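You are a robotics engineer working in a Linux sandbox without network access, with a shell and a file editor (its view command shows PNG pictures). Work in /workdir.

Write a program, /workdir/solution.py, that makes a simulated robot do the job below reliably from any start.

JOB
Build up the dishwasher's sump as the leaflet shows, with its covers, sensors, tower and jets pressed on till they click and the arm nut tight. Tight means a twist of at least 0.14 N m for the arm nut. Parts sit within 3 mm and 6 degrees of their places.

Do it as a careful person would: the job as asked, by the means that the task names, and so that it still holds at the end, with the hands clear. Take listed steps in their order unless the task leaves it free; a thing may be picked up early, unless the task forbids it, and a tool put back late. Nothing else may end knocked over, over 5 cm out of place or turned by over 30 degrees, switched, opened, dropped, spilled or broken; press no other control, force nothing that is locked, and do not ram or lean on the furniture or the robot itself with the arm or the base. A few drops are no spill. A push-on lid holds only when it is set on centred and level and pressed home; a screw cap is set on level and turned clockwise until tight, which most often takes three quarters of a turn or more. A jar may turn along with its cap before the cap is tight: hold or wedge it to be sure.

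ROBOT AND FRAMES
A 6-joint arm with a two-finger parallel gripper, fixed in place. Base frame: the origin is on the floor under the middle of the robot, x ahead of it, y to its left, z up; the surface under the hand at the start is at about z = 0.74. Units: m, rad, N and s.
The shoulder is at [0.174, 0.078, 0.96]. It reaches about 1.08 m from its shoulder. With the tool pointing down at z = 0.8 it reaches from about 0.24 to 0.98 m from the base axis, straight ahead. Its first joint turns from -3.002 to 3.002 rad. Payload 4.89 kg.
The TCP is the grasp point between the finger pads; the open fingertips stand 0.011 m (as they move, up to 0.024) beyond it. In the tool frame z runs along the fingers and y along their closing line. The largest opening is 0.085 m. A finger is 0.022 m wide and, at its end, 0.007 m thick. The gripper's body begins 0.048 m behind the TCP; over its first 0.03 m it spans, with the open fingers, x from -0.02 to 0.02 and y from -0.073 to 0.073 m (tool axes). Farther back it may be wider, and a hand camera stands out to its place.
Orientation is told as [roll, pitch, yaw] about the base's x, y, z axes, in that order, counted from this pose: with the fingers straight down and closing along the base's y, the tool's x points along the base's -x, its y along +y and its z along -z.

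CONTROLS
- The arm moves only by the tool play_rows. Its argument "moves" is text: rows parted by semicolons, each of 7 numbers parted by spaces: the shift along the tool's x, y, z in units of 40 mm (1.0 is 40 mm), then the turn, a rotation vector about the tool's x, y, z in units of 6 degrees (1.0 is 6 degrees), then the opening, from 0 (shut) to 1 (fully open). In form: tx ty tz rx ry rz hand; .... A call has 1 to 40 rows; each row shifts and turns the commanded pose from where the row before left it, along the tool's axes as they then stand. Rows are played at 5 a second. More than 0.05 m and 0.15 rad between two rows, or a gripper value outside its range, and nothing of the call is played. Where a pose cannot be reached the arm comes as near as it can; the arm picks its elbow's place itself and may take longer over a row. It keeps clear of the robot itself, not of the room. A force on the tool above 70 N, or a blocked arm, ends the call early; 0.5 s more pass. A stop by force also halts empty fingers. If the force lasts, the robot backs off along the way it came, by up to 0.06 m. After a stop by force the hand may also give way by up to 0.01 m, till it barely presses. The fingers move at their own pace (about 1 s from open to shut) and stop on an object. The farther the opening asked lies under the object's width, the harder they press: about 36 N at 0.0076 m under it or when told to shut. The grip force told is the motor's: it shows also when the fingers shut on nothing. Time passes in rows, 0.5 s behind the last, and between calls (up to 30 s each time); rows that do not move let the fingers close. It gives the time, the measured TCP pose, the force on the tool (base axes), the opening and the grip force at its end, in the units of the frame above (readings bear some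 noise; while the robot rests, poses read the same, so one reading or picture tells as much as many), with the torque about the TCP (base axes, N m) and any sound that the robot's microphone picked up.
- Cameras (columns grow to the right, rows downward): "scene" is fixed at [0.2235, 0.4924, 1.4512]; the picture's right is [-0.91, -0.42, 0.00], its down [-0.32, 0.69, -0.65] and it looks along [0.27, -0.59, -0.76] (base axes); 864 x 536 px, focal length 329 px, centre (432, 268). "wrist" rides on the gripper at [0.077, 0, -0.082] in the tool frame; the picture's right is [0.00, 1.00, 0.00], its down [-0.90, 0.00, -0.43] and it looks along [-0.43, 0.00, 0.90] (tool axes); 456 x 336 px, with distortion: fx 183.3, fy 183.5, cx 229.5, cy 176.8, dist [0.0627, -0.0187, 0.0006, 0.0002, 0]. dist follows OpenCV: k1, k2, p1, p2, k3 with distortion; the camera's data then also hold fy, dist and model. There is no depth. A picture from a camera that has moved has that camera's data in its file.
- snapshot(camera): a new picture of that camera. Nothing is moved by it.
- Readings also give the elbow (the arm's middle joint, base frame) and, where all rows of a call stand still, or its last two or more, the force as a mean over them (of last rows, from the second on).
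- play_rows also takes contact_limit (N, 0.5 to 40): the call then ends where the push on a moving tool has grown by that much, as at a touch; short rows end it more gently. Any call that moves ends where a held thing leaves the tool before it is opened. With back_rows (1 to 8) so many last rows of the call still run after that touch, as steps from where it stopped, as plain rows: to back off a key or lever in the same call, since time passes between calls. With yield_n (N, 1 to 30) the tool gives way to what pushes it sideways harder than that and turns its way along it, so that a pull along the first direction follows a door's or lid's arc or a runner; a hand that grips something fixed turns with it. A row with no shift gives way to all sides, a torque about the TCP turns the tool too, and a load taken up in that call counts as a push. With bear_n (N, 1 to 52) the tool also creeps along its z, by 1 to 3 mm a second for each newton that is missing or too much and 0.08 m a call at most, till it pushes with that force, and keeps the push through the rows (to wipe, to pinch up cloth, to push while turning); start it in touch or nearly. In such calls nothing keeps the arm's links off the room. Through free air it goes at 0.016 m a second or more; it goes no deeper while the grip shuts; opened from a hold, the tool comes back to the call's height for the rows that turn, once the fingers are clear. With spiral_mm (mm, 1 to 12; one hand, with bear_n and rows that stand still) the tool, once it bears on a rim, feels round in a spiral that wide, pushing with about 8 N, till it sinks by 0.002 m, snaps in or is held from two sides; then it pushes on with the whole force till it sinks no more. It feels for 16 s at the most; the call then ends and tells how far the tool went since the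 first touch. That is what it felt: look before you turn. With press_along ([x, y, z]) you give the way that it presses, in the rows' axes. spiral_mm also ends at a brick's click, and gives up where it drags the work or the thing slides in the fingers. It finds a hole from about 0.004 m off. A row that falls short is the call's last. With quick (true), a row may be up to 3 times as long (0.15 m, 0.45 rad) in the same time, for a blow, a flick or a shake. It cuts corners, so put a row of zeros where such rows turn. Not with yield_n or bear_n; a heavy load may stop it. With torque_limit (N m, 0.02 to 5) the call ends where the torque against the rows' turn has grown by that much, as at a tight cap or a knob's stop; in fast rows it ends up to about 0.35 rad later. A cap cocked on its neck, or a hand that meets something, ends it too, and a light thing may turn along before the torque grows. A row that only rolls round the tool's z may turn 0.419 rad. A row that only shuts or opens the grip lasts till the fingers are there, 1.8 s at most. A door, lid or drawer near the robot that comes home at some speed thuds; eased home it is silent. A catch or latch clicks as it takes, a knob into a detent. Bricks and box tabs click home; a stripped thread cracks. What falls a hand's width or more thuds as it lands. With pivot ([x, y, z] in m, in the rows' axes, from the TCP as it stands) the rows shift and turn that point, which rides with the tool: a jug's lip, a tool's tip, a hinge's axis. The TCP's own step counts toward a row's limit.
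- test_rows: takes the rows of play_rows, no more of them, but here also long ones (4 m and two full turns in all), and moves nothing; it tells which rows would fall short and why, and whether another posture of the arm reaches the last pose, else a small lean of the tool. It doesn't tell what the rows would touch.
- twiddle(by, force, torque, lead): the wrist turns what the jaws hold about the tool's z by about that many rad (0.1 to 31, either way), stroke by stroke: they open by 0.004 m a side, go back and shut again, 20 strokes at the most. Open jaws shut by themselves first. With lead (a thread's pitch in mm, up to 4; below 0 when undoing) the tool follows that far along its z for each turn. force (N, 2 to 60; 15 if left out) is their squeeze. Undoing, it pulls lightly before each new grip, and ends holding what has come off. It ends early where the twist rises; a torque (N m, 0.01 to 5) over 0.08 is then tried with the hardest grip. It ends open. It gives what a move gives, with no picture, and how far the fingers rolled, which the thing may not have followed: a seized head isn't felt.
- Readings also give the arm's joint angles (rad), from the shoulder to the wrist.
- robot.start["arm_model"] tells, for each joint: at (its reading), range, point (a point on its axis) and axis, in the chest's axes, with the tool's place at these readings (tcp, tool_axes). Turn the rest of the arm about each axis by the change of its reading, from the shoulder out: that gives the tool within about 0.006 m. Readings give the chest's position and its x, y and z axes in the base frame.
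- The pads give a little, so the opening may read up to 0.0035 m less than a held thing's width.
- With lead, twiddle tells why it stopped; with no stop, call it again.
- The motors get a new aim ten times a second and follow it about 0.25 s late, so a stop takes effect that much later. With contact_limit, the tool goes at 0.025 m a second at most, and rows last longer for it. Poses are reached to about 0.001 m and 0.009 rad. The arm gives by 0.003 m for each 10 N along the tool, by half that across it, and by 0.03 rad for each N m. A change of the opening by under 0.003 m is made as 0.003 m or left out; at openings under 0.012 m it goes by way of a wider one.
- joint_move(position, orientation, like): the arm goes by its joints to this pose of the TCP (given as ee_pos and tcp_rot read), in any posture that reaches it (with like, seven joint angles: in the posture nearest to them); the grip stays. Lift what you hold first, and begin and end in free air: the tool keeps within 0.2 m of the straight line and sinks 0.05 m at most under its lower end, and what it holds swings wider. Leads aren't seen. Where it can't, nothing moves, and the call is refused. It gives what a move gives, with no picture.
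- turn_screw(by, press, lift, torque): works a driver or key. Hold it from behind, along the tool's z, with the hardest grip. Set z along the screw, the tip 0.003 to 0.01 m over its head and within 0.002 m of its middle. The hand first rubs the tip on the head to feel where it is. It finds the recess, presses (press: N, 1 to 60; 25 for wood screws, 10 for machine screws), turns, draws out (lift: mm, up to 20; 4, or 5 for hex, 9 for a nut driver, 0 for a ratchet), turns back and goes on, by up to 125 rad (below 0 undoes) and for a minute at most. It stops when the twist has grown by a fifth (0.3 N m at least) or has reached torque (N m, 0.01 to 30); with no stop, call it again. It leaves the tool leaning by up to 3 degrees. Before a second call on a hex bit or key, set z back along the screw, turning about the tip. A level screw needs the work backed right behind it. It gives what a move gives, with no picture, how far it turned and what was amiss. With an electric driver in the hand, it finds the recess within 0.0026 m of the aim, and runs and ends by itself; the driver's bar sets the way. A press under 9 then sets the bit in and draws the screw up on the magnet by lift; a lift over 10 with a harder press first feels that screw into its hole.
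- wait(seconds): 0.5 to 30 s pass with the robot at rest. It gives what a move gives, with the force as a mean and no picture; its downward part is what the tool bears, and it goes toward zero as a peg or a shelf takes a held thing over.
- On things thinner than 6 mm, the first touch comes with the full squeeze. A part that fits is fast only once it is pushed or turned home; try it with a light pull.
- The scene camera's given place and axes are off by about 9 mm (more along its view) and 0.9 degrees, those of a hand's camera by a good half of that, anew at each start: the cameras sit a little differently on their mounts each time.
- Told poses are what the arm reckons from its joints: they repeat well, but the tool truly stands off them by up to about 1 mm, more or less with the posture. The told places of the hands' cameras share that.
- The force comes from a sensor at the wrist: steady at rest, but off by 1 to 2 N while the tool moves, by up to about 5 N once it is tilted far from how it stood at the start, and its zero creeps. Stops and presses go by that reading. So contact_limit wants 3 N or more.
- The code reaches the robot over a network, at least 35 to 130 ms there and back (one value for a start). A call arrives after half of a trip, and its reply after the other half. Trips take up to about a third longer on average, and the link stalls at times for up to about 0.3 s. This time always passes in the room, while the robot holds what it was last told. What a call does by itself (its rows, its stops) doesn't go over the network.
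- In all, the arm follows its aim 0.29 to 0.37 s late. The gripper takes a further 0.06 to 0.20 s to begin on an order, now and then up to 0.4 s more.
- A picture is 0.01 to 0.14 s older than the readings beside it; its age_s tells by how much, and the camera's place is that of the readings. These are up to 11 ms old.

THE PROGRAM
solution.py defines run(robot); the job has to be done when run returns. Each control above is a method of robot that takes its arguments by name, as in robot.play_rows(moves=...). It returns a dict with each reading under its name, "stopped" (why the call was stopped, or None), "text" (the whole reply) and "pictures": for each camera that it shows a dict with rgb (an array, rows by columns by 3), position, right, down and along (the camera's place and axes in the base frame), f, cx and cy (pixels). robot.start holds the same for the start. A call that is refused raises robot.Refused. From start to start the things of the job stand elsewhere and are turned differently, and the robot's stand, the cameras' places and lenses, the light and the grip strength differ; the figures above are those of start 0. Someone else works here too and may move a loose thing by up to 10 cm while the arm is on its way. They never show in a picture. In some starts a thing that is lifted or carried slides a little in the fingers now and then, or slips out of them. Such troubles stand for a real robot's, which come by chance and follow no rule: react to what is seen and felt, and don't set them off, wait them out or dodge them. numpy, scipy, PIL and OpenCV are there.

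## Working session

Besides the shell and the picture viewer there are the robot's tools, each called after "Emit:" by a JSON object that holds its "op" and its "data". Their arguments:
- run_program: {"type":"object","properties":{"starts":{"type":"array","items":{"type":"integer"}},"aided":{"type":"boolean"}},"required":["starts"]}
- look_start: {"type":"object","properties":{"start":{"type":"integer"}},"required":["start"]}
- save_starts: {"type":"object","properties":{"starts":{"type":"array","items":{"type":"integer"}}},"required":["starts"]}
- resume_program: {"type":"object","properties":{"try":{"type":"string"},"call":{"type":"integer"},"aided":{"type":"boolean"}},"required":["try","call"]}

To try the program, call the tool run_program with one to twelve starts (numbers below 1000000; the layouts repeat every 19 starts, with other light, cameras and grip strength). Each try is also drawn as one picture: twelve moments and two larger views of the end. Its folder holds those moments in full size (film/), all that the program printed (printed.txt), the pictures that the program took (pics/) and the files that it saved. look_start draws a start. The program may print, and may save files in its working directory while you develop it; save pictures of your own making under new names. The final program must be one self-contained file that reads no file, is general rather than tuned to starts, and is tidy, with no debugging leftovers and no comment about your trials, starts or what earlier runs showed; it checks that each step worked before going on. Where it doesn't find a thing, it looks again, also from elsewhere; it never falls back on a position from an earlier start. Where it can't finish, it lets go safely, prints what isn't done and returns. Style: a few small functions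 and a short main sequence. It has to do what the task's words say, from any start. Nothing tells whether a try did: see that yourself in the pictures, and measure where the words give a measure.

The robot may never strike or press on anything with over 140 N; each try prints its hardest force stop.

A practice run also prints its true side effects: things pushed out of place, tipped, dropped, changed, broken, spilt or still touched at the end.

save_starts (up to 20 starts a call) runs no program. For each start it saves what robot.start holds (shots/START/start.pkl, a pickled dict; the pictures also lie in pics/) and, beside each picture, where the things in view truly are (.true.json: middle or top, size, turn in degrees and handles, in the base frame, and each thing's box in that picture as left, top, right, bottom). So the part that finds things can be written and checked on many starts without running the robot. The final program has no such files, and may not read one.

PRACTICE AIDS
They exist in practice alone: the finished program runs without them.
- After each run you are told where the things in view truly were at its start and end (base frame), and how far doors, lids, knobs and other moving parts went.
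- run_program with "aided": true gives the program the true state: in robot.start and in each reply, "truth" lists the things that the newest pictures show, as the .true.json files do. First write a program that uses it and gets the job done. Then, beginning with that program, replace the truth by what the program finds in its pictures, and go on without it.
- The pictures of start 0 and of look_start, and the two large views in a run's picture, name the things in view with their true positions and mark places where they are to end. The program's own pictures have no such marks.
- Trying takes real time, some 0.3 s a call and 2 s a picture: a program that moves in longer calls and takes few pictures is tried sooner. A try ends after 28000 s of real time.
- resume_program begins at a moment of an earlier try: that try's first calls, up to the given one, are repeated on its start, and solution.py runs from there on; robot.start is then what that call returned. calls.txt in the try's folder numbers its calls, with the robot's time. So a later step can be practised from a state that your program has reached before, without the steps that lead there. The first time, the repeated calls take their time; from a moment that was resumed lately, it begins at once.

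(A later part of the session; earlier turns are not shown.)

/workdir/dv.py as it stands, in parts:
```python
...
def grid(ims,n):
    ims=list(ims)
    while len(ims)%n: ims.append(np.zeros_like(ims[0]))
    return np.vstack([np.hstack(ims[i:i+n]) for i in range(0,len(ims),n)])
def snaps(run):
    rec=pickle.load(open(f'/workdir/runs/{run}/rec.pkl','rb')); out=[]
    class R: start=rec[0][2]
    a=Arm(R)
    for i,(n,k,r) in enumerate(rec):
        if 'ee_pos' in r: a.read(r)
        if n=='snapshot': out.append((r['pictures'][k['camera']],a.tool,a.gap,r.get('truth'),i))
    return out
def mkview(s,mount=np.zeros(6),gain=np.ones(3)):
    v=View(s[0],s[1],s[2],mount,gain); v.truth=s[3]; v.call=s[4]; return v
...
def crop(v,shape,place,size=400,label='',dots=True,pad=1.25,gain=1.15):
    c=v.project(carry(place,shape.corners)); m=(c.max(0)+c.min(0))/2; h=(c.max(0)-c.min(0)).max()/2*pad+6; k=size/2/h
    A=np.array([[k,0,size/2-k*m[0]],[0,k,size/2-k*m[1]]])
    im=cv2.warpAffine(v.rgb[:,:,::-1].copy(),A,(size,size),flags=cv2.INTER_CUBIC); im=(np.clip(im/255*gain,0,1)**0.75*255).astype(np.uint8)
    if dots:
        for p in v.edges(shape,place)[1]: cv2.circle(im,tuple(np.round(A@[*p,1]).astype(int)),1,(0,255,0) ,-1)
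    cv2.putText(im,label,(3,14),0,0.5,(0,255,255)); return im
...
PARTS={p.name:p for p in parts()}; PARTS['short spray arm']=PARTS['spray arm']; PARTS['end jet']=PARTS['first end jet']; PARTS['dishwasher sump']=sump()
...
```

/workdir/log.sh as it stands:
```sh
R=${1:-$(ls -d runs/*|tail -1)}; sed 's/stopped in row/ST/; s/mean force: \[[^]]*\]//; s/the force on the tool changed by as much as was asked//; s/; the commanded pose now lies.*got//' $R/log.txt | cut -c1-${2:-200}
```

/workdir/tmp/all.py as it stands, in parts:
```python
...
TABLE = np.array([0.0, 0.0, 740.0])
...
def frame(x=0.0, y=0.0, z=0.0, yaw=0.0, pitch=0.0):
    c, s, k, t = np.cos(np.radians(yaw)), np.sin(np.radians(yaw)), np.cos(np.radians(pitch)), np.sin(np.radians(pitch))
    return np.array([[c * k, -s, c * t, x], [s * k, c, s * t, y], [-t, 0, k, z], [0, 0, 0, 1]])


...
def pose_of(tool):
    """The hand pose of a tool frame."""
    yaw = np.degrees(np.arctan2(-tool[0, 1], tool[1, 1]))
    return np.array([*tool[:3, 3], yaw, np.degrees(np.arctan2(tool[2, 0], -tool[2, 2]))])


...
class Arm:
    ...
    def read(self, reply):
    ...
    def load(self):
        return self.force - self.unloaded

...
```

```bash
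cd /workdir; ./log.sh runs/029_start82 200 | sed -n '/grip spray arm/,/#106/p' | head -70; cat src/3_arm.py
```

```text
  grip spray arm [754.3 667.9  27.7  14.8 -20. ] 57 True [664. 278. 118.  27. -20.] [ 3.3  0.  24. ] 0
   #83 t171 w682 play n10 {'contact_limit': 6} p(754.8 667.6 28.2) y15 l-20 F[0.3, 0.2, 1.3] T0.000 g57.1/0 
   #84 t173 w690 play n1  p(754.8 667.6 28.4) y15 l-20 F[-0.1, 0.3, 2.0] T0.000 g42.8/38 
   #85 t177 w712 play n18  p(663.0 277.3 202.7) y26 l0 F[0.2, -0.3, -0.5] T0.010 g42.8/38 
   #86 snapshot
  hold spray arm 0.5 0.5 0 0
  sump 0.52 [-0.2  0. ] 0.03
   #87 t179 w723 play n6  p(664.2 278.2 203.1) y27 l-20 F[0.7, 0.7, 0.1] T-0.010 g42.8/38 
   #88 t181 w732 play n6  p(663.7 277.9 150.3) y27 l-20 F[0.4, 0.4, 0.6] T0.020 g42.8/38 
   #89 t183 w745 play n9 {'contact_limit': 5} p(664.0 278.1 119.7) y26 l-20 F[0.3, 1.0, 0.2] T-0.020 g42.8/38 
  lowered spray arm (0, 0) 5 1.3
   #90 t185 w750 play n1  p(664.0 278.1 119.7) y26 l-20 F[0.5, 0.9, 1.2] T-0.020 g50.8/0 
   #91 t186 w755 play n5  p(663.7 277.9 156.0) y26 l-20 F[0.7, 0.7, 0.1] T-0.020 g50.8/0 
   #92 snapshot
  seated spray arm 0.49 [ 0.1 -0.2  0. ] 0
   #93 t191 w771 play n18  p(670.7 520.5 54.5) y30 l0 F[0.8, -0.3, 0.5] T0.030 g44.9/0 
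   #94 snapshot
  close arm nut 0.63 [670.8 520.2   4. ] -0.0 0 shift [ 0.5 -0.1  0. ]
  grip arm nut [670.8 520.2  30.3  30.    0. ] 43 True [668. 280. 147. 162.   0.] [ 0.   0.  26.3] 0
   #95 t193 w779 play n1  p(670.7 520.5 54.7) y30 l0 F[0.6, -0.3, 0.4] T0.020 g42.0/0 
   #96 t195 w785 play n7 {'contact_limit': 6} p(671.5 520.1 30.9) y30 l0 F[0.2, -0.6, 0.5] T0.020 g42.0/0 
   #97 t197 w790 play n1  p(671.5 520.1 31.0) y30 l0 F[0.2, -0.8, 0.5] T0.020 g29.9/39 
   #98 t202 w815 play n24  p(667.1 279.7 159.9) y162 l0 F[0.3, 0.0, -0.1] T0.010 g29.9/39 
   #99 snapshot
  hold arm nut 0.31 0.37 1 0
  sump 0.51 [ 0.2 -0.1] 0.13
   #100 t203 w823 play n2  p(667.3 279.7 160.8) y162 l0 F[0.0, -0.2, 0.0] T0.000 g29.9/38 
   #101 t206 w834 play n7  p(667.2 279.8 150.4) y162 l0 F[0.3, -0.2, 0.6] T0.020 g29.9/40 
  miss [0.5 0.2]
   #102 t206 w842 play n2  p(668.3 280.0 150.5) y162 l0 F[0.3, -0.3, 0.5] T0.020 g29.9/39 
  miss [-0.6  0. ]
   #103 t208 w851 play n2  p(667.4 280.0 150.7) y162 l0 F[0.6, -0.3, 0.1] T0.010 g29.9/39 
  miss [0.3 0. ]
   #104 t209 w859 play n1  p(667.4 280.0 150.7) y162 l-0 F[0.5, -0.4, 0.6] T0.010 g36.7/0 
   #105 t210 w863 play n4  p(667.3 279.7 174.7) y162 l-0 F[0.4, -0.4, -0.3] T-0.010 g36.7/0 
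   #106 snapshot

# ---------------------------------------------------------------- arm

def posture(pose):
    """How far the arm is stretched (1 is the most that is used), its first and last joint, and its wrist's housings."""
    tool = hand_frame(pose)
    along = tool[:3, 2]
    wrist = tool[:3, 3] - 242 * along - SHOULDER
    first = np.arctan2(wrist[1], wrist[0]) - np.arcsin(134 / np.hypot(*wrist[:2]))
    side = np.array([-np.sin(first), np.cos(first), 0])
    out = np.array([-along[2] * side[1], along[2] * side[0], along[0] * side[1] - along[1] * side[0]])
    out = out / np.linalg.norm(out) if len(pose) == 5 else np.array([0, 0, -1.0])
    last = np.arctan2(out @ tool[:3, 1], -out @ tool[:3, 0])
    housings = np.array([wrist, wrist - 100 * out, wrist - 100 * out - 134 * side])
    return np.linalg.norm(housings[2]) / 803, np.degrees(first), np.degrees(last), housings + SHOULDER


def fifth_joint(pose):
    return 90.0 if len(pose) == 5 else wrap(pose[3] + pose[5] - posture(pose)[1] - 90)


def reachable(pose):
    stretch, _, last, _ = posture(pose)
    return stretch <= 1 and abs(last) <= 166 and (len(pose) == 5 or 25 < abs(fifth_joint(pose)) < 145)


def within_reach(pose):
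    """The pose, drawn towards the robot as far as the arm needs it."""
    pose = np.array(pose, float)
    while posture(pose)[0] > 1.005:
        pose[:2] *= 0.997
    return pose


class Arm:
    def __init__(self, robot):
        self.robot = robot
        self.opening, self.clicked, self.popped = FULL_GAP, False, False
        self.read(robot.start)
        self.aim, self.unloaded = self.tool, self.force

    def read(self, reply):
        self.tool = np.eye(4)
        self.tool[:3, :3] = Rotation.from_euler("xyz", reply["tcp_rot"]).as_matrix() * (-1, 1, -1)
        self.tool[:3, 3] = np.array(reply["ee_pos"]) * 1000 - TABLE
        self.pose = pose_of(self.tool)
        self.gap = reply["finger_gap"] * 1000
        self.force = np.array(reply["force"])
        self.joints = np.degrees(reply["joint angles"])
        self.stopped = reply["stopped"]
        heard = reply["text"].partition("heard")[2]
        self.popped |= "pop" in heard
        self.clicked = "snap" in heard or "click" in heard or self.clicked and "pop" not in heard

    def play(self, rows, **options):
        """Plays rows of (shift in mm, turn in degrees, opening in mm); tells whether all were played."""
        gripping = self.gap > self.opening + 1.5
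        for batch in (np.array(rows[i:i + 40], float) for i in range(0, len(rows), 40)):
            moves = ";".join(" ".join(f"{value:.5f}" for value in row) for row in batch / (40, 40, 40, 6, 6, 6, FULL_GAP))
            self.read(self.robot.play_rows(moves=moves, **options))
            for row in batch:
                self.aim = self.aim @ nudged(np.eye(4), row[:6])
            if self.stopped or "bear_n" in options:
                self.aim = self.tool
            if gripping and self.stopped and "left the tool" in self.stopped:
                raise Trouble("it slipped out of the fingers")
            if self.stopped:
                return False
        return True

    def rows_through(self, legs):
        """Rows along straight legs (pose, mm a row), turning the way that the last joint allows."""
        rows, tool, start, roll = [], self.aim, pose_of(self.aim), self.joints[0] - self.joints[-1]
        for pose, step in legs:
            _, first, last, _ = posture(pose)
            way = pose - start
            way[3] = first - last - roll + wrap(way[3] - (first - last - roll))
            count = int(max(1, np.ceil(np.linalg.norm(way[:3]) / step), np.ceil(np.hypot(*way[3:]) / 8.2)))
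            for i in range(1, count + 1):
                between = hand_frame(within_reach(start + way * i / count))
                rows.append([*change_between(tool, between), self.opening])
                tool = between
            start, roll = pose, first - last
        return rows

    def move(self, *legs):
        """Moves through free air and comes to rest. The aim is drawn towards the readings, which wander round it."""
        while not self.play(self.rows_through(legs) + [self.row()]):
            if "left the tool" not in self.stopped:
                raise Trouble(f"a move ended early: {self.stopped}")
        self.aim = self.aim @ nudged(np.eye(4), 0.3 * change_between(self.aim, self.tool))
        self.unloaded = self.force

    def swing(self, pose):
        """Goes by the joints to the pose; with the hand on its side, the wrist's housings stay on top."""
        _, first, last, _ = posture(pose)
        second, third = self.joints[[1, 3]]
        like = np.radians([first, second, 0, third, second + third - 90 * (len(pose) > 5), fifth_joint(pose), last])
        tool = hand_frame(pose)
        turn = Rotation.from_matrix(tool[:3, :3] * (-1, 1, -1)).as_euler("xyz")
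        self.read(self.robot.joint_move(position=((tool[:3, 3] + TABLE) / 1000).tolist(), orientation=turn.tolist(), like=like.tolist()))
        print("  swung", np.degrees(like).round(), self.joints.round(), change_between(tool, self.tool).round(1))  # dev
        self.aim = tool

    def glide(self, pose, step, **options):
        """Goes straight to a pose that is turned as the hand is; tells whether it got there."""
        way = change_between(self.aim, hand_frame(pose))
        count = int(np.linalg.norm(way[:3]) / step) + 1
        return self.play([[*way / count, self.opening]] * count + [self.row()], **options)

    def row(self, shift=(0, 0, 0), roll=0.0):
        return [*shift @ self.tool[:3, :3], 0, 0, roll, self.opening]

    def centre_over(self, pose):
        """Takes out the millimetre by which a move may have missed the pose."""
        for _ in range(5):
            miss = pose[:2] - self.pose[:2]
            print("  miss", miss.round(1))  # dev
            if np.hypot(*miss) < 0.4:
                break
            self.play([self.row((*0.8 * miss, 0)), self.row()])

    def feel_down(self, pose, force=5.0):
        """Goes straight over the pose and slowly down to it; tells whether it touched something on the way."""
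        legs = [(raised(pose, max(self.pose[2] - 1, pose[2])), 4), (pose, 4)]
        touched = not self.play(self.rows_through(legs), contact_limit=force)
        if touched and "row's line" in self.stopped:
            self.aim = hand_frame(raised(pose, self.pose[2]))
        return touched

    def load(self):
        return self.force - self.unloaded

    def sink(self, depth):
        """The shift that goes this much deeper into a contact without the arm's give pushing it outwards."""
        return -depth * np.array([*0.06 * self.pose[:2] / np.hypot(*self.pose[:2]), 1])

    def bear(self, push):
        """Takes one step towards pressing straight down with that force."""
        load = self.load()
        shift = load * (GIVE[0], GIVE[0], 0) + self.sink(min(push - load[2], 13) * GIVE[1])
        return self.play([self.row(shift / 3)] * 3)

    def creep(self, push):
        """Goes down in small steps until it bears with about that small force."""
        for _ in range(9):
            if self.load()[2] < push - 1.2:
                self.bear(push)

    def press(self, push):
        """Presses down until that force is reached or something clicks, then eases off."""
        for _ in range(7):
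            if self.clicked or self.load()[2] > push - 3 or not self.bear(push):
                break
        self.ease()

    def ease(self):
        if np.linalg.norm(self.load()) > 5:
            self.bear(2)

    def grip(self, opening):
        self.opening = float(np.clip(opening, 0, FULL_GAP))
        self.play([self.row()])
```

```bash
cd /workdir; cat runs/029_start82/printed.txt | tail -40 | cut -c1-250; ls runs/029_start82 runs/029_start82/pics | head -80; cat src/1b_parts.py
```

```text
sim 364 wall 1525 arm nut: it does not sit right
X end

runs/029_start82:
calls.txt
film
film.png
log.txt
pics
printed.txt
rec.pkl
solution.py
states.pkl

runs/029_start82/pics:
000_scene.json
000_scene.png
000_wrist.json
000_wrist.png
002_wrist.json
002_wrist.png
005_wrist.json
005_wrist.png
007_wrist.json
007_wrist.png
009_wrist.json
009_wrist.png
012_wrist.json
012_wrist.png
015_wrist.json
015_wrist.png
017_wrist.json
017_wrist.png
019_wrist.json
019_wrist.png
022_wrist.json
022_wrist.png
024_wrist.json
024_wrist.png
026_wrist.json
026_wrist.png
029_wrist.json
029_wrist.png
035_wrist.json
035_wrist.png
049_wrist.json
049_wrist.png
055_wrist.json
055_wrist.png
061_wrist.json
061_wrist.png
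064_wrist.json
064_wrist.png
069_wrist.json
069_wrist.png
076_wrist.json
076_wrist.png
077_wrist.json
077_wrist.png
082_wrist.json
082_wrist.png
085_wrist.json
085_wrist.png
091_wrist.json
091_wrist.png
098_wrist.json
098_wrist.png
100_wrist.json
100_wrist.png
106_wrist.json
106_wrist.png
113_wrist.json
113_wrist.png
116_wrist.json
116_wrist.png
122_wrist.json
122_wrist.png
129_wrist.json
129_wrist.png
134_wrist.json
134_wrist.png
136_wrist.json
136_wrist.png


# ---------------------------------------------------------------- what the leaflet shows

@dataclass(eq=False)
class Thing:
    name: str
    shape: Shape
    colour: str = None
    seat: tuple = None      # where its foot belongs, in the sump's axes
    entry: float = 0.0      # the height at which its foot meets what guides it there
    band: tuple = None      # the fingers take it between these heights, over this width, this far off its middle
    period: int = 0         # it looks the same after this turn; 0 if it is round
    skews: tuple = None     # the hand's turns against it that give a grip; None for any
    clicks: bool = False
    bare: float = 0.0       # below this height it doesn't have its colour
    propped: float = 0.0    # it may lie this high on a rack
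    spare: tuple = ()       # further bands of a wide part, good only for setting it aside
    place: np.ndarray = None
    grip: object = None     # how it is held while it is carried
    astray: tuple = ()      # where it fell or was pushed; from then on it may lie in any way
    fitted: bool = False

    @property
    def wide(self):
        return self.shape.radius > 60

    @cached_property
    def inner(self):
        """Points just inside the coloured part of a small thing."""
        points = self.shape.corners[(self.shape.corners[:, 2] >= self.bare) & (self.shape.radius < 30)]
        return (0.7 * points + 0.3 * points.mean(0))[::1 + len(points) // 30] if len(points) else points


def sump():
    prisms = [(0, 7.5, 0, 0, 0, 135, 102.5), (7.5, 20, 30, 2.3, 1.8, 92, 63.5), (20, 55, 33.9, -76), (20, 39, 32.5),
              (20, 32, 35.7), (20, 40, 18.7, 88, -48), (20, 32, 22.5, 88, -48), (20, 40, 12, 100, 30),
              (20, 32, 16.3, 100, 30), (20, 32, 11.8, 5, -72), (20, 32, 7.8, -60, -72), (20, 55, 3.5, 36, 70)]
    holes = [(20, 55, 29.9, -76), (20, 39, 29.1), (20, 40, 16, 88, -48), (20, 40, 9.5, 100, 30),
             (20, 32, 8.6, 5, -72), (20, 32, 4.7, -60, -72)]
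    return Thing("sump", Shape(prisms, holes), "dark", period=360)


def parts():
    """The loose parts in the leaflet's order."""
    blades = [(19, 27.5, 4), (19, 27.5, 0, 0, 0, 13, 1.2), (19, 27.5, 0, 0, 0, 1.2, 13)]
    jet = Shape([(0, 13, 7.5)], [(9, 13, 2.1), (0, 9, 4.3)])
    return [
        Thing("flood float", Shape([(0, 19.3, 20)], [(0, 19.3, 4.5)]), "yellow", (36, 70, 20), 55, (5, 19.3, 40, 0)),
        Thing("drain rotor", Shape([(0, 17, 8), (17, 19, 13.5), *blades]), "white", (88, -48, 20), 40,
              (21.2, 27.5, 26.5, 0), 90, (0, 90, 180, 270), bare=17),
        Thing("check valve", Shape([(0, 26, 8.7)]), "red", (100, 30, 20), 40, (21, 26, 17.4, 0)),
        Thing("float stop", Shape([(0, 14, 8.3)], [(0, 10, 3.8)]), "white", (36, 70, 45), 55, (3, 14, 16.6, 0), clicks=True),
        Thing("drain cover", Shape([(0, 21, 22.5)], [(0, 18, 19)]), "white", (88, -48, 32), 48, (5, 21, 45, 0), clicks=True),
        Thing("valve cap", Shape([(0, 19.7, 16)], [(0, 17, 12.3)]), "black", (100, 30, 32), 46, (5, 19.7, 32, 0), clicks=True),
        Thing("heat probe", Shape([(0, 10, 4.3), (10, 28, 7)]), "green", (-60, -72, 22.3), 32, (14, 28, 14, 0),
              clicks=True, bare=10),
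        Thing("soil sensor", Shape([(0, 11, 8), (11, 27.3, 11.3)], [(27, 27.3, 7)]), "orange", (5, -72, 21), 32,
              (14, 27.3, 22.6, 0), clicks=True),
        Thing("diverter gear", Shape([(0, 9, 9.6)], [(0, 9, 4)]), "black", (0, 0, 20), 41, (2, 9, 19, 0)),
        Thing("diverter disc", Shape([(0, 4, 27.5), (4, 14, 7.8)], [(1, 4, 5.8, 18), (1, 4, 5.8, -11.6, 13.8), (1, 14, 3.3)]),
              "blue", (0, 0, 29), 41, (6, 14, 15.8, 0), 360),
        Thing("spray tower", Shape([(0, 17.5, 36.5), (17.5, 22, 17.2), (22, 56, 12.75), (56, 88.4, 5.75)]), "grey",
              (0, 0, 32), 44, (32, 56, 25.5, 0), clicks=True),
        Thing("fine filter", Shape([(0, 49, 29)], [(0, 49, 25.8)]), "dark", (-76, 0, 20), 55, (37, 49, 58, 0)),
        Thing("flat screen", Shape([(0, 2, 0, 0, 0, 75, 43), (2, 13, 33.5, -34), (2, 13, 17.2, 42)],
                                   [(1, 13, 30, -34), (1, 13, 13.3, 42)]), "steel", (-42, 0, 55), 121,
              (4, 13, 67, -34), 360, (90, 75, 105, -90, -75, -105), propped=8, spare=((4, 13, 34.4, 42),)),
        Thing("coarse filter", Shape([(0, 26, 24), (26, 29, 29), (29, 43.5, 0, 0, 0, 23, 3)], [(28, 29, 22.5)]), "blue",
              (-76, 0, 43), 69, (32, 43.5, 6, 0), 180, (0, 180)),
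        Thing("arm bearing", Shape([(0, 6, 12.8)], [(0, 6, 6.3)]), "white", (0, 0, 88), 121, (0.6, 6, 25.6, 0)),
        Thing("spray arm", Shape([(0, 16.3, 21.7), (0, 14, 10, 0, 0, 130, 8, 0.05), (14, 22, 4, 122), (14, 22, 4, -122)],
                                 [(0, 16.3, 6.5)]), "white", (0, 0, 94), 121, (3, 16.3, 43.6, 0), 180, (0, 15, -15, 180, 165, 195),
              spare=tuple((2, 14, 37 - abs(aside) / 10, aside) for aside in (45, -45, 70, -70, 95, -95))),
        Thing("arm nut", Shape([(0, 15.3, 14.8)], [(0, 12, 6.2)]), "black", (0, 0, 120.5), 121, (3, 15.3, 29.8, 0)),
        Thing("first end jet", jet, "red", (122, 0, 108.3), 116, (3, 13, 15, 0), clicks=True),
        Thing("second end jet", jet, "red", (-122, 0, 108.3), 116, (3, 13, 15, 0), clicks=True),
    ]


def tray():
    return Thing("tray", Shape([(0, 12, 13, 0, 0, 137, 117)], [(4, 12, 10.5, 0, 0, 137, 117)]), "pale blue", period=180)


def holders():
    """The two sockets that one of the trays has, in that tray's axes."""
    return Thing("holders", Shape([(4, 15, 7.8, -55, -93), (4, 15, 11.8, -55, -35)],
                                  [(4, 15, 4.7, -55, -93), (4, 15, 8.6, -55, -35)]))


def rack():
    """The two rails that the other tray has."""
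    return Thing("rack", Shape([(4, 12, 0, 96, y, 51, 3) for y in (10, -90)]))
```

```bash
cd /workdir; ls runs/029_start82/pics/*.png | tail -22; cat dv.py | head -60; cat src/dev.py
```

```text
runs/029_start82/pics/100_wrist.png
runs/029_start82/pics/106_wrist.png
runs/029_start82/pics/113_wrist.png
runs/029_start82/pics/116_wrist.png
runs/029_start82/pics/122_wrist.png
runs/029_start82/pics/129_wrist.png
runs/029_start82/pics/134_wrist.png
runs/029_start82/pics/136_wrist.png
runs/029_start82/pics/138_wrist.png
runs/029_start82/pics/141_wrist.png
runs/029_start82/pics/152_wrist.png
runs/029_start82/pics/155_wrist.png
runs/029_start82/pics/162_wrist.png
runs/029_start82/pics/172_wrist.png
runs/029_start82/pics/177_wrist.png
runs/029_start82/pics/179_wrist.png
runs/029_start82/pics/181_wrist.png
runs/029_start82/pics/183_wrist.png
runs/029_start82/pics/195_wrist.png
runs/029_start82/pics/197_wrist.png
runs/029_start82/pics/204_wrist.png
runs/029_start82/pics/214_wrist.png
import pickle,glob,time,sys
for f in ('0_head','1_shapes','1b_parts','2_vision','2b_search','3_arm','4_plan','5_cell','6_steps'): exec(open(f'/workdir/src/{f}.py').read())
np.set_printoptions(suppress=True,precision=2,linewidth=170)
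def grid(ims,n):
    ims=list(ims)
    while len(ims)%n: ims.append(np.zeros_like(ims[0]))
    return np.vstack([np.hstack(ims[i:i+n]) for i in range(0,len(ims),n)])
def snaps(run):
    rec=pickle.load(open(f'/workdir/runs/{run}/rec.pkl','rb')); out=[]
    class R: start=rec[0][2]
    a=Arm(R)
    for i,(n,k,r) in enumerate(rec):
        if 'ee_pos' in r: a.read(r)
        if n=='snapshot': out.append((r['pictures'][k['camera']],a.tool,a.gap,r.get('truth'),i))
    return out
def mkview(s,mount=np.zeros(6),gain=np.ones(3)):
    v=View(s[0],s[1],s[2],mount,gain); v.truth=s[3]; v.call=s[4]; return v
def tplace(t):
    c=np.array(t['centre'])*1000-TABLE
    return frame(c[0],c[1],t['foot_top_z'][0]*1000-740,t['yaw'])
def crop(v,shape,place,size=400,label='',dots=True,pad=1.25,gain=1.15):
    c=v.project(carry(place,shape.corners)); m=(c.max(0)+c.min(0))/2; h=(c.max(0)-c.min(0)).max()/2*pad+6; k=size/2/h
    A=np.array([[k,0,size/2-k*m[0]],[0,k,size/2-k*m[1]]])
    im=cv2.warpAffine(v.rgb[:,:,::-1].copy(),A,(size,size),flags=cv2.INTER_CUBIC); im=(np.clip(im/255*gain,0,1)**0.75*255).astype(np.uint8)
    if dots:
        for p in v.edges(shape,place)[1]: cv2.circle(im,tuple(np.round(A@[*p,1]).astype(int)),1,(0,255,0) ,-1)
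    cv2.putText(im,label,(3,14),0,0.5,(0,255,255)); return im
CAL=pickle.load(open('/workdir/tmp/cal.pkl','rb'))
def old_views(run,names=None):
    c=np.load('/workdir/tmp/c0.npy'); m=np.r_[c[:3]*1000+(0,0,0.2),np.degrees(c[3:6])]; out=[]
    for i,p in enumerate(pickle.load(open(f'/workdir/runs/{run}/shots.pkl','rb'))):
        if p['cam']!='wrist' or (names and not names(i,p['name'])): continue
        T=np.eye(4); T[:3,:3]=p['R']; T[:3,3]=p['p']*1000-TABLE
        v=View(p,T,85,m,np.ones(3)); v.truth=p['truth']; v.name=p['name']; out.append(v)
    return out
def tr(v,n): return [t for t in v.truth if t['name']==n]
import copy
def cut(v,shape,place,pad=30):
    c=v.project(carry(place,shape.corners)); a=np.maximum(c.min(0)-pad,0).astype(int); b=np.minimum(c.max(0)+pad,(912,672)).astype(int); w=copy.copy(v)
    for k in ('rgb','slope','lines','soft_lines','free'): setattr(w,k,getattr(v,k)[a[1]:b[1],a[0]:b[0]].copy())
    w.lens=v.lens[0],v.lens[1]-a; return w
PARTS={p.name:p for p in parts()}; PARTS['short spray arm']=PARTS['spray arm']; PARTS['end jet']=PARTS['first end jet']; PARTS['dishwasher sump']=sump()
STARTS=(2,3,4,5,8,10,11,12,13,14,16,18)
def plate_gain(w,sp):
    pts=carry(sp,np.array([(x,y,20.) for x in range(-90,70,8) for y in (-48,48,-55,55,80)]))
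    c=np.median(sample(w.rgb,w.project(pts))[w.shows(pts)],0); return c.mean()/c
import io,contextlib
def offline(s,ident=True):
    S=snaps(f'011_start{s}'); sp,m=CAL[s]; gain=plate_gain(mkview(S[4],m),sp)
    rec=pickle.load(open(f'/workdir/runs/011_start{s}/rec.pkl','rb'))
    class R: start=rec[0][2]
    cell=Cell(R); V=[mkview(S[k],m,gain) for k in range(8)]; cell.mount,cell.gain=m,gain
    T={t['name']:t for sn in S[:8][::-1] for t in sn[3]}; o=tplace(T['diverter disc'])[:2,3]-(818,-145)
    cell.trays=[replace(tray(),place=frame(*(o+c))) for c in ((710,-120),(710,480))]; cell.sump.place=sp; cell.fixtures=[replace(holders(),place=cell.trays[0].place)]
    cell.leaflet=Thing("leaflet", Shape([(0, 310, 0, 50, 0, 50, 300)]), place=frame(o[0]+710 + 172, o[1]+180, 0, 0, 15))
    if ident:
      with contextlib.redirect_stdout(io.StringIO()):
        identify_all(cell,V[1:])
    return cell,V,S,T
import re


_run = run
np.set_printoptions(suppress=True, legacy='1.25')
_cells, _init = [], Cell.__init__


def _new(self, robot):
    _init(self, robot); _cells.append(self)


Cell.__init__ = _new


def _state():
    c = _cells[-1]
    return dict(mount=c.mount.copy(), gain=c.gain.copy(), sump=c.sump.place, trays=[t.place for t in c.trays], fixtures=[t.place for t in c.fixtures],
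                leaflet=c.leaflet and (c.leaflet.place, c.leaflet.shape.prisms), parts={p.name: (p.place, p.fitted) for p in c.parts},
                held=c.held and (c.held.name, c.held.grip.hold.copy(), c.held.grip.width))


class _Spy:
    def __init__(s, robot):
        import time
        s.states = {}
        s.robot, s.start, s.Refused, s.rec, s.t0, s.clock = robot, robot.start, robot.Refused, [('start', {}, robot.start)], time.time(), 0

    def __getattr__(s, name):
        def call(**kw):
            import time, pickle
            r = getattr(s.robot, name)(**kw)
            s.rec.append((name, kw, r))
            if name == 'snapshot' and _cells: s.states[len(s.rec) - 1] = _state()
            s.clock = r.get('clock', s.clock)
            skip = ('clock', 'ee_pos', 'tcp_rot', 'force:', 'wrist_torque', 'finger_gap', 'gripper_force', 'joint', 'elbow', 'chest', 'mean force')
            extra = ' | '.join(l[:110] for l in r['text'].split('\n') if not l.startswith(skip))
            opts = {k: v for k, v in kw.items() if k != 'moves'}
            if 'ee_pos' in r:
                print('   #%d t%.0f w%.0f %s n%d %s p(%.1f %.1f %.1f) y%.0f l%.0f F%s T%.3f g%.1f/%.0f %s' % (len(s.rec) - 1, s.clock, time.time() - s.t0, name[:4], kw.get('moves', '').count(';') + 1, opts or '',
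                      r['ee_pos'][0] * 1e3, r['ee_pos'][1] * 1e3, r['ee_pos'][2] * 1e3 - 740, np.degrees(r['tcp_rot'][2]), np.degrees(r['tcp_rot'][1]), r['force'], r['wrist_torque'][2], r['finger_gap'] * 1e3, r['gripper_force'], extra))
            else:
                print('   #%d %s' % (len(s.rec) - 1, name))
            return r
        return call


def run(robot):
    import sys, pickle, traceback, time
    out = sys.stdout
    sys.stdout = open('log.txt', 'w', buffering=1)
    spy = _Spy(robot)
    try:
        _run(spy)
    except Exception:
        traceback.print_exc(file=sys.stdout)
    finally:
        pickle.dump(spy.rec, open('rec.pkl', 'wb')); pickle.dump(spy.states, open('states.pkl', 'wb'))
        sys.stdout.close(); sys.stdout = out
        lines = [l for l in open('log.txt') if not l.startswith('  ')]
        print('sim %.0f wall %.0f' % (spy.clock, time.time() - spy.t0), ''.join(lines[-2:])[-200:])
```

```bash
cd /workdir; cat > tmp/v82.py <<'E'
from dv import *
S=snaps('029_start82'); st=pickle.load(open('runs/029_start82/states.pkl','rb'))
ims=[]
for s in S:
    if s[4] in (94,99,106,110,134,144,172,182):
        print(s[4], s[1][:3,3].round(1), [(t['name'],(np.array(t['centre'])*1000-TABLE).round(1),t.get('tilt')) for t in s[3] if t['name'] in ('arm nut','spray tower','short spray arm','dishwasher sump')], st[s[4]]['sump'][:2,3].round(1))
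        v=mkview(s,st[s[4]]['mount'],st[s[4]]['gain'])
        pl=frame(668,280,115) if s[4]!=94 else st[s[4]]['parts']['arm nut'][0]
        ims.append(crop(v,PARTS['arm nut'].shape,pl,400,str(s[4]),dots=False,pad=2.2))
cv2.imwrite('tmp/a.png',grid(ims,4))
E
PYTHONPATH=. python tmp/v82.py
```

```text
Traceback (most recent call last):
  File "/workdir/tmp/v82.py", line 1, in <module>
    from dv import *
  File "/workdir/dv.py", line 2, in <module>
    for f in ('0_head','1_shapes','1b_parts','2_vision','2b_search','3_arm','4_plan','5_cell','6_steps'): exec(open(f'/workdir/src/{f}.py').read())
                                                                                                          ~~~~^^^^^^^^^^^^^^^^^^^^^^^^^^^^^^^^^^^^^
  File "<string>", line 12, in <module>
ModuleNotFoundError: No module named 'cv2'
```

View /workdir/tmp/a.png

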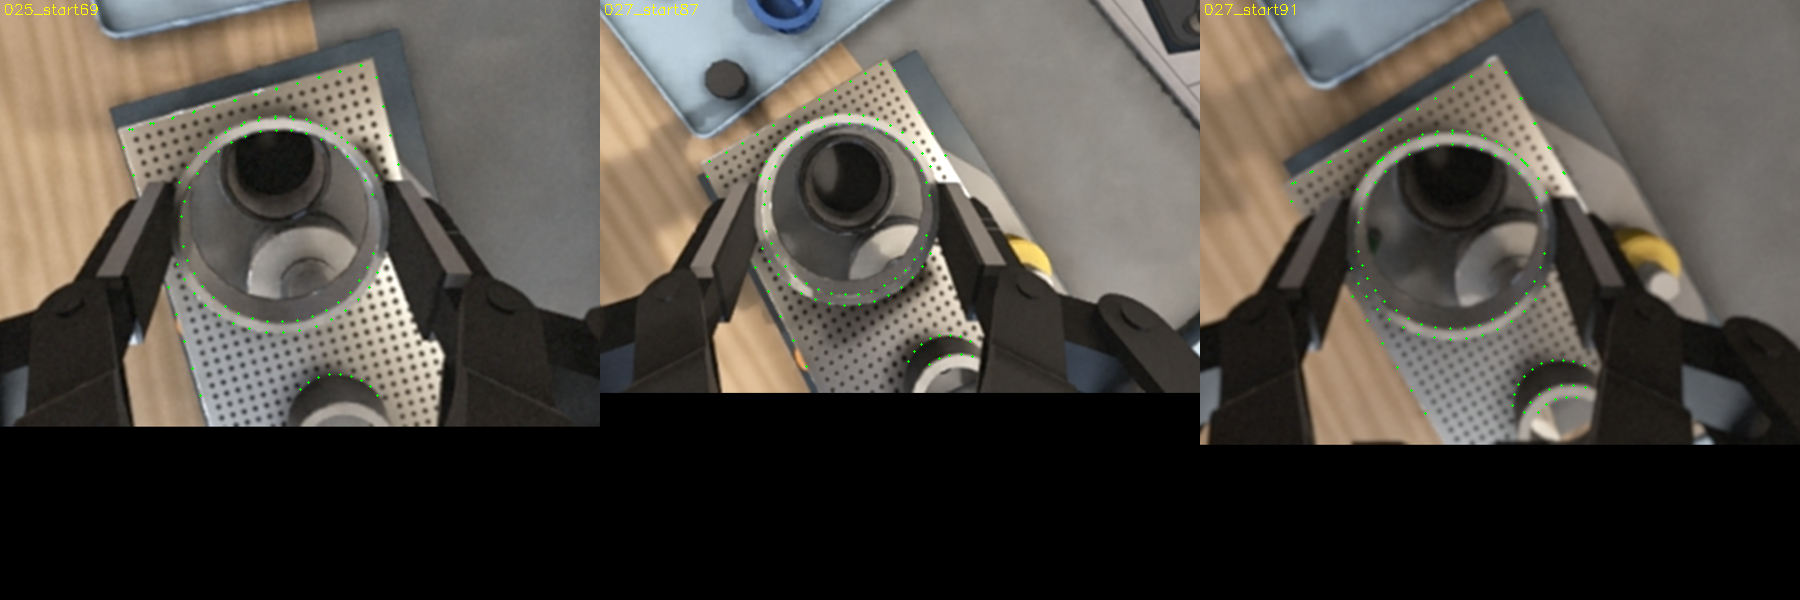

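```bash
cd /workdir; echo $PYTHONPATH; PYTHONPATH=$PYTHONPATH:. python tmp/v82.py
```

```text
94 [670.7 520.5  54.5] [('dishwasher sump', array([668., 279.,  27.]), 0), ('short spray arm', array([669., 279., 105.]), 0), ('spray tower', array([668., 279.,  76.]), 0), ('arm nut', array([671., 519.,  11.]), 0)] [668.1 279.9]
99 [667.1 279.7 159.9] [('dishwasher sump', array([668., 279.,  27.]), 0), ('short spray arm', array([669., 279., 105.]), 0), ('spray tower', array([668., 279.,  76.]), 0), ('arm nut', array([669., 279., 140.]), 0)] [668.1 279.9]
106 [667.3 279.7 174.7] [('dishwasher sump', array([668., 279.,  27.]), 0), ('short spray arm', array([668., 279., 105.]), 0), ('spray tower', array([668., 279.,  76.]), 0), ('arm nut', array([687., 273., 121.]), 28)] [668.3 279.9]
110 [676.8 271.4 170.8] [('dishwasher sump', array([668., 279.,  27.]), 0), ('short spray arm', array([668., 279., 105.]), 0), ('spray tower', array([668., 279.,  76.]), 0), ('arm nut', array([687., 273., 121.]), 28)] [668.3 279.9]
134 [668.3 279.9 159. ] [('dishwasher sump', array([668., 279.,  27.]), 0), ('short spray arm', array([668., 279., 105.]), 0), ('spray tower', array([668., 279.,  76.]), 0), ('arm nut', array([670., 279., 143.]), 0)] [668.3 279.9]
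144 [667.2 279.9 173.4] [('dishwasher sump', array([668., 279.,  27.]), 0), ('short spray arm', array([668., 279., 105.]), 0), ('spray tower', array([668., 279.,  76.]), 0), ('arm nut', array([673., 274., 124.]), 32)] [668.1 279.8]
172 [668.4 280.1 158.5] [('dishwasher sump', array([668., 279.,  27.]), 0), ('short spray arm', array([669., 280., 105.]), 0), ('spray tower', array([668., 279.,  76.]), 0), ('arm nut', array([670., 279., 140.]), 0)] [668.1 279.8]
182 [668.1 281.  173.9] [('dishwasher sump', array([669., 279.,  27.]), 0), ('short spray arm', array([668., 279., 105.]), 0), ('spray tower', array([668., 279.,  76.]), 0), ('arm nut', array([672., 282., 124.]), 31)] [668.1 280.1]
```

View /workdir/tmp/a.png

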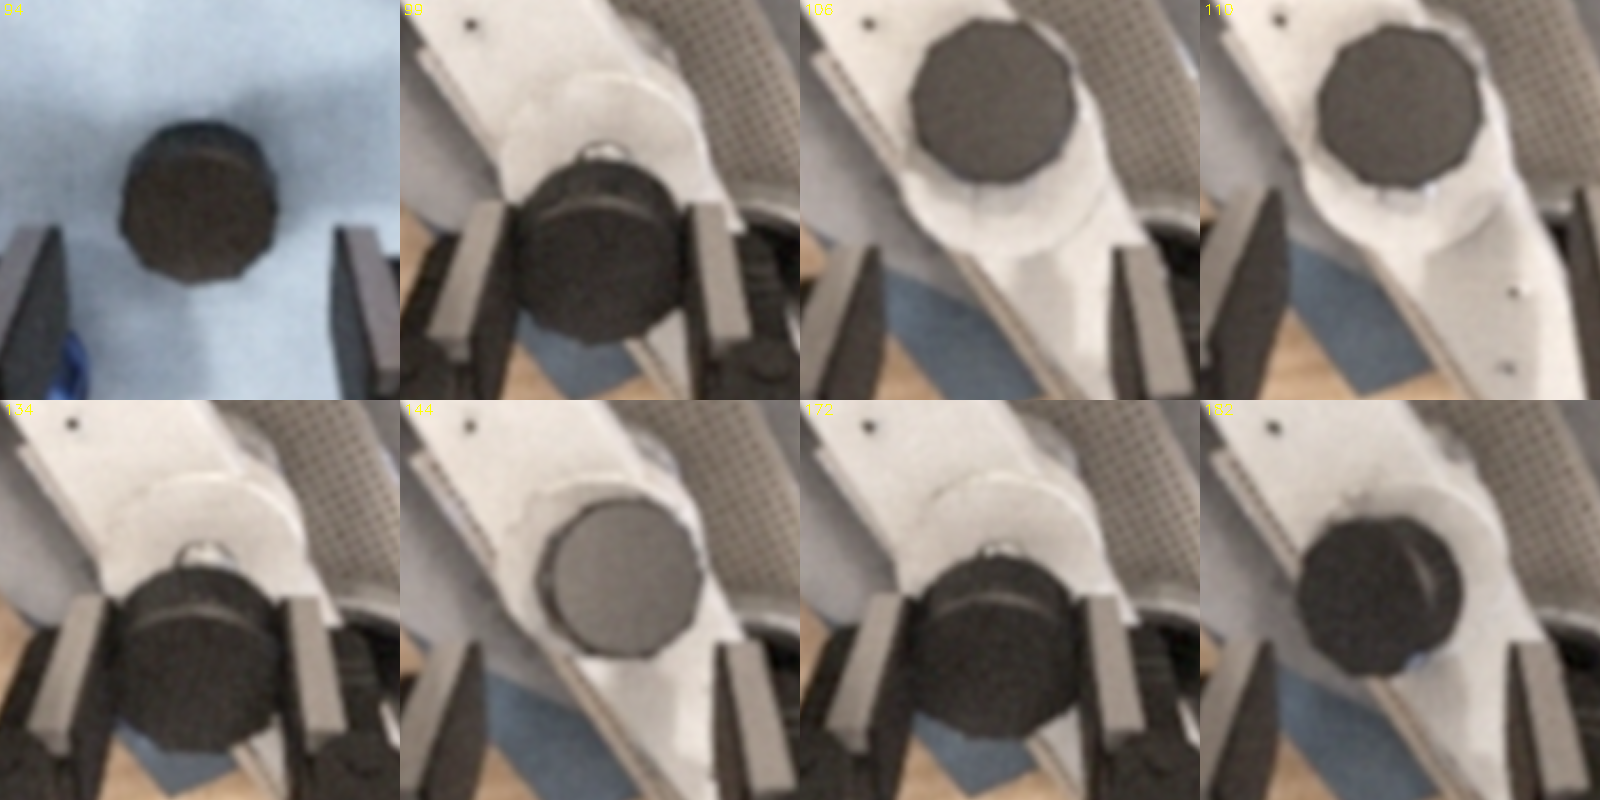

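```bash
cd /workdir; cat > tmp/nut1.py <<'E'
from dv import *
import os,re,gc
out=[]
for d in sorted(glob.glob('runs/0[12]*_start*')):
    run=d[5:]
    if int(run[:3])<17 or not os.path.exists(d+'/states.pkl') or not os.path.exists(d+'/rec.pkl'): continue
    log=open(d+'/log.txt').read()
    if 'hold arm nut' not in log: continue
    try: S=snaps(run); st=pickle.load(open(d+'/states.pkl','rb'))
    except Exception as e: print(run,e); continue
    for j,s in enumerate(S):
        h=st.get(s[4],{}).get('held')
        if h and h[0]=='arm nut' and j+1<len(S):
            n=S[j+1]
            out.append(dict(run=run,s=s,st=st[s[4]],nxt=(n[1],n[3],n[4]),st2=st.get(n[4]),prev=S[j-1],stp=st.get(S[j-1][4])))
    del S; gc.collect()
pickle.dump(out,open('tmp/nutholds.pkl','wb')); print(len(out))
E
python tmp/nut1.py; cat > tmp/nut2.py <<'E'
from dv import *
H=pickle.load(open('tmp/nutholds.pkl','rb'))
def T(tr,n):
    x=[t for t in tr or [] if t['name']==n]
    return (np.array(x[0]['centre'])*1000-TABLE,x[0].get('tilt')) if x else (np.full(3,np.nan),None)
for h in H:
    s=h['s']; nut,_=T(s[3],'arm nut'); tw,_=T(s[3],'spray tower'); tool=s[1]
    bel=(tool@h['st']['held'][1])[:3,3]+(0,0,7.65); sump=(h['st2'] or h['st'])['sump'][:3,3]
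    e=(nut-tw+(0,0,76))-(bel-sump)
    a,tl=T(h['nxt'][1],'arm nut')
    print(h['run'],s[4],'err base',e.round(1),'tool',(e@tool[:3,:3]).round(1),'yaw',round(pose_of(tool)[3]),'after',(a-tw).round(0),tl)
E
python tmp/nut2.py
```

```text
87
019_start0 65 err base [ 0.1 -0.3  0.3] tool [ 0.3  0.3 -0.3] yaw 153 after [ 0.  0. 49.] 0
019_start0 90 err base [  0.1  -0.5 -15.3] tool [ 0.4  0.3 15.3] yaw 150 after [ 0.  0. 29.] 0
019_start0 119 err base [ -0.5   1.4 -17.7] tool [-1.1 -1.1 17.7] yaw 150 after [-1.  2. 23.] 0
019_start0 144 err base [ -0.3   0.  -21.2] tool [-0.2  0.  21.2] yaw 150 after [-1.  2. 20.] 0
019_start0 176 err base [ -0.2  -0.6 -22.4] tool [ 0.2  0.6 22.4] yaw 150 after [nan nan nan] None
019_start12 77 err base [nan nan nan] tool [nan nan nan] yaw 168 after [nan nan nan] None
019_start12 129 err base [nan nan nan] tool [nan nan nan] yaw 165 after [nan nan nan] None
019_start16 78 err base [nan nan nan] tool [nan nan nan] yaw 165 after [nan nan nan] None
019_start16 128 err base [nan nan nan] tool [nan nan nan] yaw 165 after [nan nan nan] None
019_start16 161 err base [nan nan nan] tool [nan nan nan] yaw 165 after [nan nan nan] None
019_start2 78 err base [nan nan nan] tool [nan nan nan] yaw 159 after [nan nan nan] None
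019_start2 103 err base [nan nan nan] tool [nan nan nan] yaw 150 after [nan nan nan] None
019_start2 148 err base [nan nan nan] tool [nan nan nan] yaw 150 after [nan nan nan] None
019_start5 69 err base [nan nan nan] tool [nan nan nan] yaw 169 after [nan nan nan] None
019_start6 78 err base [nan nan nan] tool [nan nan nan] yaw 162 after [nan nan nan] None
019_start6 128 err base [nan nan nan] tool [nan nan nan] yaw 165 after [nan nan nan] None
019_start7 66 err base [nan nan nan] tool [nan nan nan] yaw 153 after [nan nan nan] None
021_start39 249 err base [nan nan nan] tool [nan nan nan] yaw 155 after [nan nan nan] None
021_start41 286 err base [nan nan nan] tool [nan nan nan] yaw 154 after [nan nan nan] None
021_start42 271 err base [nan nan nan] tool [nan nan nan] yaw 178 after [nan nan nan] None
021_start45 275 err base [nan nan nan] tool [nan nan nan] yaw 153 after [nan nan nan] None
021_start47 251 err base [nan nan nan] tool [nan nan nan] yaw 151 after [nan nan nan] None
021_start49 268 err base [nan nan nan] tool [nan nan nan] yaw 172 after [nan nan nan] None
021_start52 247 err base [nan nan nan] tool [nan nan nan] yaw 155 after [nan nan nan] None
021_start53 267 err base [nan nan nan] tool [nan nan nan] yaw 166 after [nan nan nan] None
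021_start54 268 err base [nan nan nan] tool [nan nan nan] yaw 165 after [nan nan nan] None
021_start55 259 err base [nan nan nan] tool [nan nan nan] yaw 169 after [nan nan nan] None
021_start56 242 err base [nan nan nan] tool [nan nan nan] yaw 172 after [nan nan nan] None
025_start57 259 err base [nan nan nan] tool [nan nan nan] yaw 153 after [nan nan nan] None
025_start58 260 err base [nan nan nan] tool [nan nan nan] yaw 155 after [nan nan nan] None
025_start59 249 err base [nan nan nan] tool [nan nan nan] yaw 159 after [nan nan nan] None
025_start61 257 err base [nan nan nan] tool [nan nan nan] yaw 177 after [nan nan nan] None
025_start62 238 err base [nan nan nan] tool [nan nan nan] yaw 169 after [nan nan nan] None
025_start63 237 err base [nan nan nan] tool [nan nan nan] yaw 162 after [nan nan nan] None
025_start64 285 err base [nan nan nan] tool [nan nan nan] yaw 153 after [nan nan nan] None
025_start65 260 err base [nan nan nan] tool [nan nan nan] yaw 160 after [nan nan nan] None
025_start67 252 err base [nan nan nan] tool [nan nan nan] yaw 165 after [nan nan nan] None
025_start69 317 err base [nan nan nan] tool [nan nan nan] yaw 168 after [nan nan nan] None
025_start70 258 err base [nan nan nan] tool [nan nan nan] yaw 165 after [nan nan nan] None
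026_start57 75 err base [nan nan nan] tool [nan nan nan] yaw 153 after [nan nan nan] None
026_start59 78 err base [-1.6 -0.2 -0.4] tool [-1.4  0.8  0.3] yaw 160 after [ 0.  0. 52.] 0
026_start71 79 err base [nan nan nan] tool [nan nan nan] yaw 156 after [nan nan nan] None
026_start72 68 err base [-0.3 -0.8  0.2] tool [-0.1  0.8 -0.3] yaw 166 after [ 0.  0. 52.] 0
026_start73 79 err base [nan nan nan] tool [nan nan nan] yaw 164 after [nan nan nan] None
026_start74 70 err base [nan nan nan] tool [nan nan nan] yaw 169 after [nan nan nan] None
026_start75 69 err base [nan nan nan] tool [nan nan nan] yaw 172 after [nan nan nan] None
026_start76 67 err base [nan nan nan] tool [nan nan nan] yaw 153 after [nan nan nan] None
026_start77 77 err base [nan nan nan] tool [nan nan nan] yaw 155 after [nan nan nan] None
026_start78 77 err base [nan nan nan] tool [nan nan nan] yaw 159 after [nan nan nan] None
026_start79 109 err base [nan nan nan] tool [nan nan nan] yaw 154 after [nan nan nan] None
026_start80 83 err base [nan nan nan] tool [nan nan nan] yaw 177 after [nan nan nan] None
027_start60 285 err base [nan nan nan] tool [nan nan nan] yaw 154 after [nan nan nan] None
027_start81 237 err base [nan nan nan] tool [nan nan nan] yaw 169 after [nan nan nan] None
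027_start82 288 err base [nan nan nan] tool [nan nan nan] yaw 163 after [nan nan nan] None
027_start83 278 err base [nan nan nan] tool [nan nan nan] yaw 153 after [nan nan nan] None
027_start84 271 err base [nan nan nan] tool [nan nan nan] yaw 160 after [nan nan nan] None
027_start85 248 err base [nan nan nan] tool [nan nan nan] yaw 151 after [nan nan nan] None
027_start86 277 err base [nan nan nan] tool [nan nan nan] yaw 165 after [nan nan nan] None
027_start86 354 err base [nan nan nan] tool [nan nan nan] yaw 165 after [nan nan nan] None
027_start87 276 err base [nan nan nan] tool [nan nan nan] yaw 173 after [nan nan nan] None
027_start88 285 err base [nan nan nan] tool [nan nan nan] yaw 168 after [nan nan nan] None
027_start89 274 err base [nan nan nan] tool [nan nan nan] yaw 164 after [nan nan nan] None
027_start90 256 err base [nan nan nan] tool [nan nan nan] yaw 155 after [nan nan nan] None
027_start91 273 err base [nan nan nan] tool [nan nan nan] yaw 166 after [nan nan nan] None
028_start39 109 err base [nan nan nan] tool [nan nan nan] yaw 155 after [nan nan nan] None
028_start49 96 err base [nan nan nan] tool [nan nan nan] yaw 172 after [nan nan nan] None
028_start53 106 err base [nan nan nan] tool [nan nan nan] yaw 166 after [nan nan nan] None
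028_start54 107 err base [nan nan nan] tool [nan nan nan] yaw 164 after [nan nan nan] None
028_start56 98 err base [nan nan nan] tool [nan nan nan] yaw 172 after [nan nan nan] None
028_start61 108 err base [nan nan nan] tool [nan nan nan] yaw 177 after [nan nan nan] None
028_start63 96 err base [nan nan nan] tool [nan nan nan] yaw 162 after [nan nan nan] None
028_start69 105 err base [nan nan nan] tool [nan nan nan] yaw 168 after [nan nan nan] None
028_start86 110 err base [nan nan nan] tool [nan nan nan] yaw 165 after [nan nan nan] None
028_start87 102 err base [nan nan nan] tool [nan nan nan] yaw 172 after [nan nan nan] None
028_start91 95 err base [nan nan nan] tool [nan nan nan] yaw 167 after [nan nan nan] None
029_start39 108 err base [nan nan nan] tool [nan nan nan] yaw 155 after [nan nan nan] None
029_start54 135 err base [nan nan nan] tool [nan nan nan] yaw 165 after [nan nan nan] None
029_start56 98 err base [nan nan nan] tool [nan nan nan] yaw 172 after [nan nan nan] None
029_start58 108 err base [nan nan nan] tool [nan nan nan] yaw 155 after [nan nan nan] None
029_start60 108 err base [nan nan nan] tool [nan nan nan] yaw 154 after [nan nan nan] None
029_start61 107 err base [nan nan nan] tool [nan nan nan] yaw 177 after [nan nan nan] None
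029_start82 99 err base [ 1.5  0.4 -0.6] tool [ 1.3 -0.8  0.6] yaw 162 after [19. -6. 45.] 28
029_start82 134 err base [ 1.6 -0.1  2.8] tool [ 1.5 -0.4 -2.9] yaw 162 after [ 5. -5. 48.] 32
029_start82 172 err base [1.4 0.1 0.4] tool [ 1.3 -0.5 -0.4] yaw 162 after [ 4.  3. 48.] 31
029_start86 107 err base [nan nan nan] tool [nan nan nan] yaw 166 after [nan nan nan] None
029_start87 126 err base [nan nan nan] tool [nan nan nan] yaw 173 after [nan nan nan] None
029_start91 110 err base [nan nan nan] tool [nan nan nan] yaw 166 after [nan nan nan] None
```

```bash
cd /workdir; cat > tmp/nut2.py <<'E'
from dv import *
H=pickle.load(open('tmp/nutholds.pkl','rb'))
def T(tr,n):
    x=[t for t in tr or [] if t['name']==n]
    return (np.array(x[0]['centre'])*1000-TABLE,x[0].get('tilt')) if x else (np.full(3,np.nan),None)
for h in H:
    if h['run']<'021': continue
    s=h['s']; nut,_=T(s[3],'arm nut'); tw,_=T(s[3],'dishwasher sump'); tool=s[1]
    bel=(tool@h['st']['held'][1])[:3,3]+(0,0,7.65); sump=(h['st2'] or h['st'])['sump'][:3,3]
    e=(nut-tw+(0,0,27))-(bel-sump)
    a,tl=T(h['nxt'][1],'arm nut')
    pn,_=T(h['prev'][3],'arm nut')
    print(h['run'][:3],h['run'][9:],'err',e.round(1),'tool',(e@tool[:3,:3]).round(1),'yaw',round(pose_of(tool)[3]),'nut',(nut-bel).round(1)[:2],'sump',(tw-sump).round(1)[:2],'after',(a-tw).round(0),tl)
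E
python tmp/nut2.py | grep -v "err \[nan"
```

```text
026 59 err [-1.6 -0.2 -0.4] tool [-1.4  0.8  0.3] yaw 160 nut [-1.5 -0.7] sump [ 0.1 -0.5] after [  0.   0. 101.] 0
026 72 err [-0.3 -0.8  0.2] tool [-0.1  0.8 -0.3] yaw 166 nut [-0.2 -0.1] sump [0.1 0.7] after [  0.   0. 101.] 0
029 82 err [ 1.5  0.4 -0.6] tool [ 1.3 -0.8  0.6] yaw 162 nut [ 1.2 -0.5] sump [-0.3 -0.9] after [19. -6. 94.] 28
029 82 err [ 1.6 -0.1  2.8] tool [ 1.5 -0.4 -2.9] yaw 162 nut [ 1.4 -0.9] sump [-0.1 -0.8] after [ 5. -5. 97.] 32
029 82 err [1.4 0.1 0.4] tool [ 1.3 -0.5 -0.4] yaw 162 nut [ 1.3 -1. ] sump [-0.1 -1.1] after [ 4.  3. 97.] 31
```

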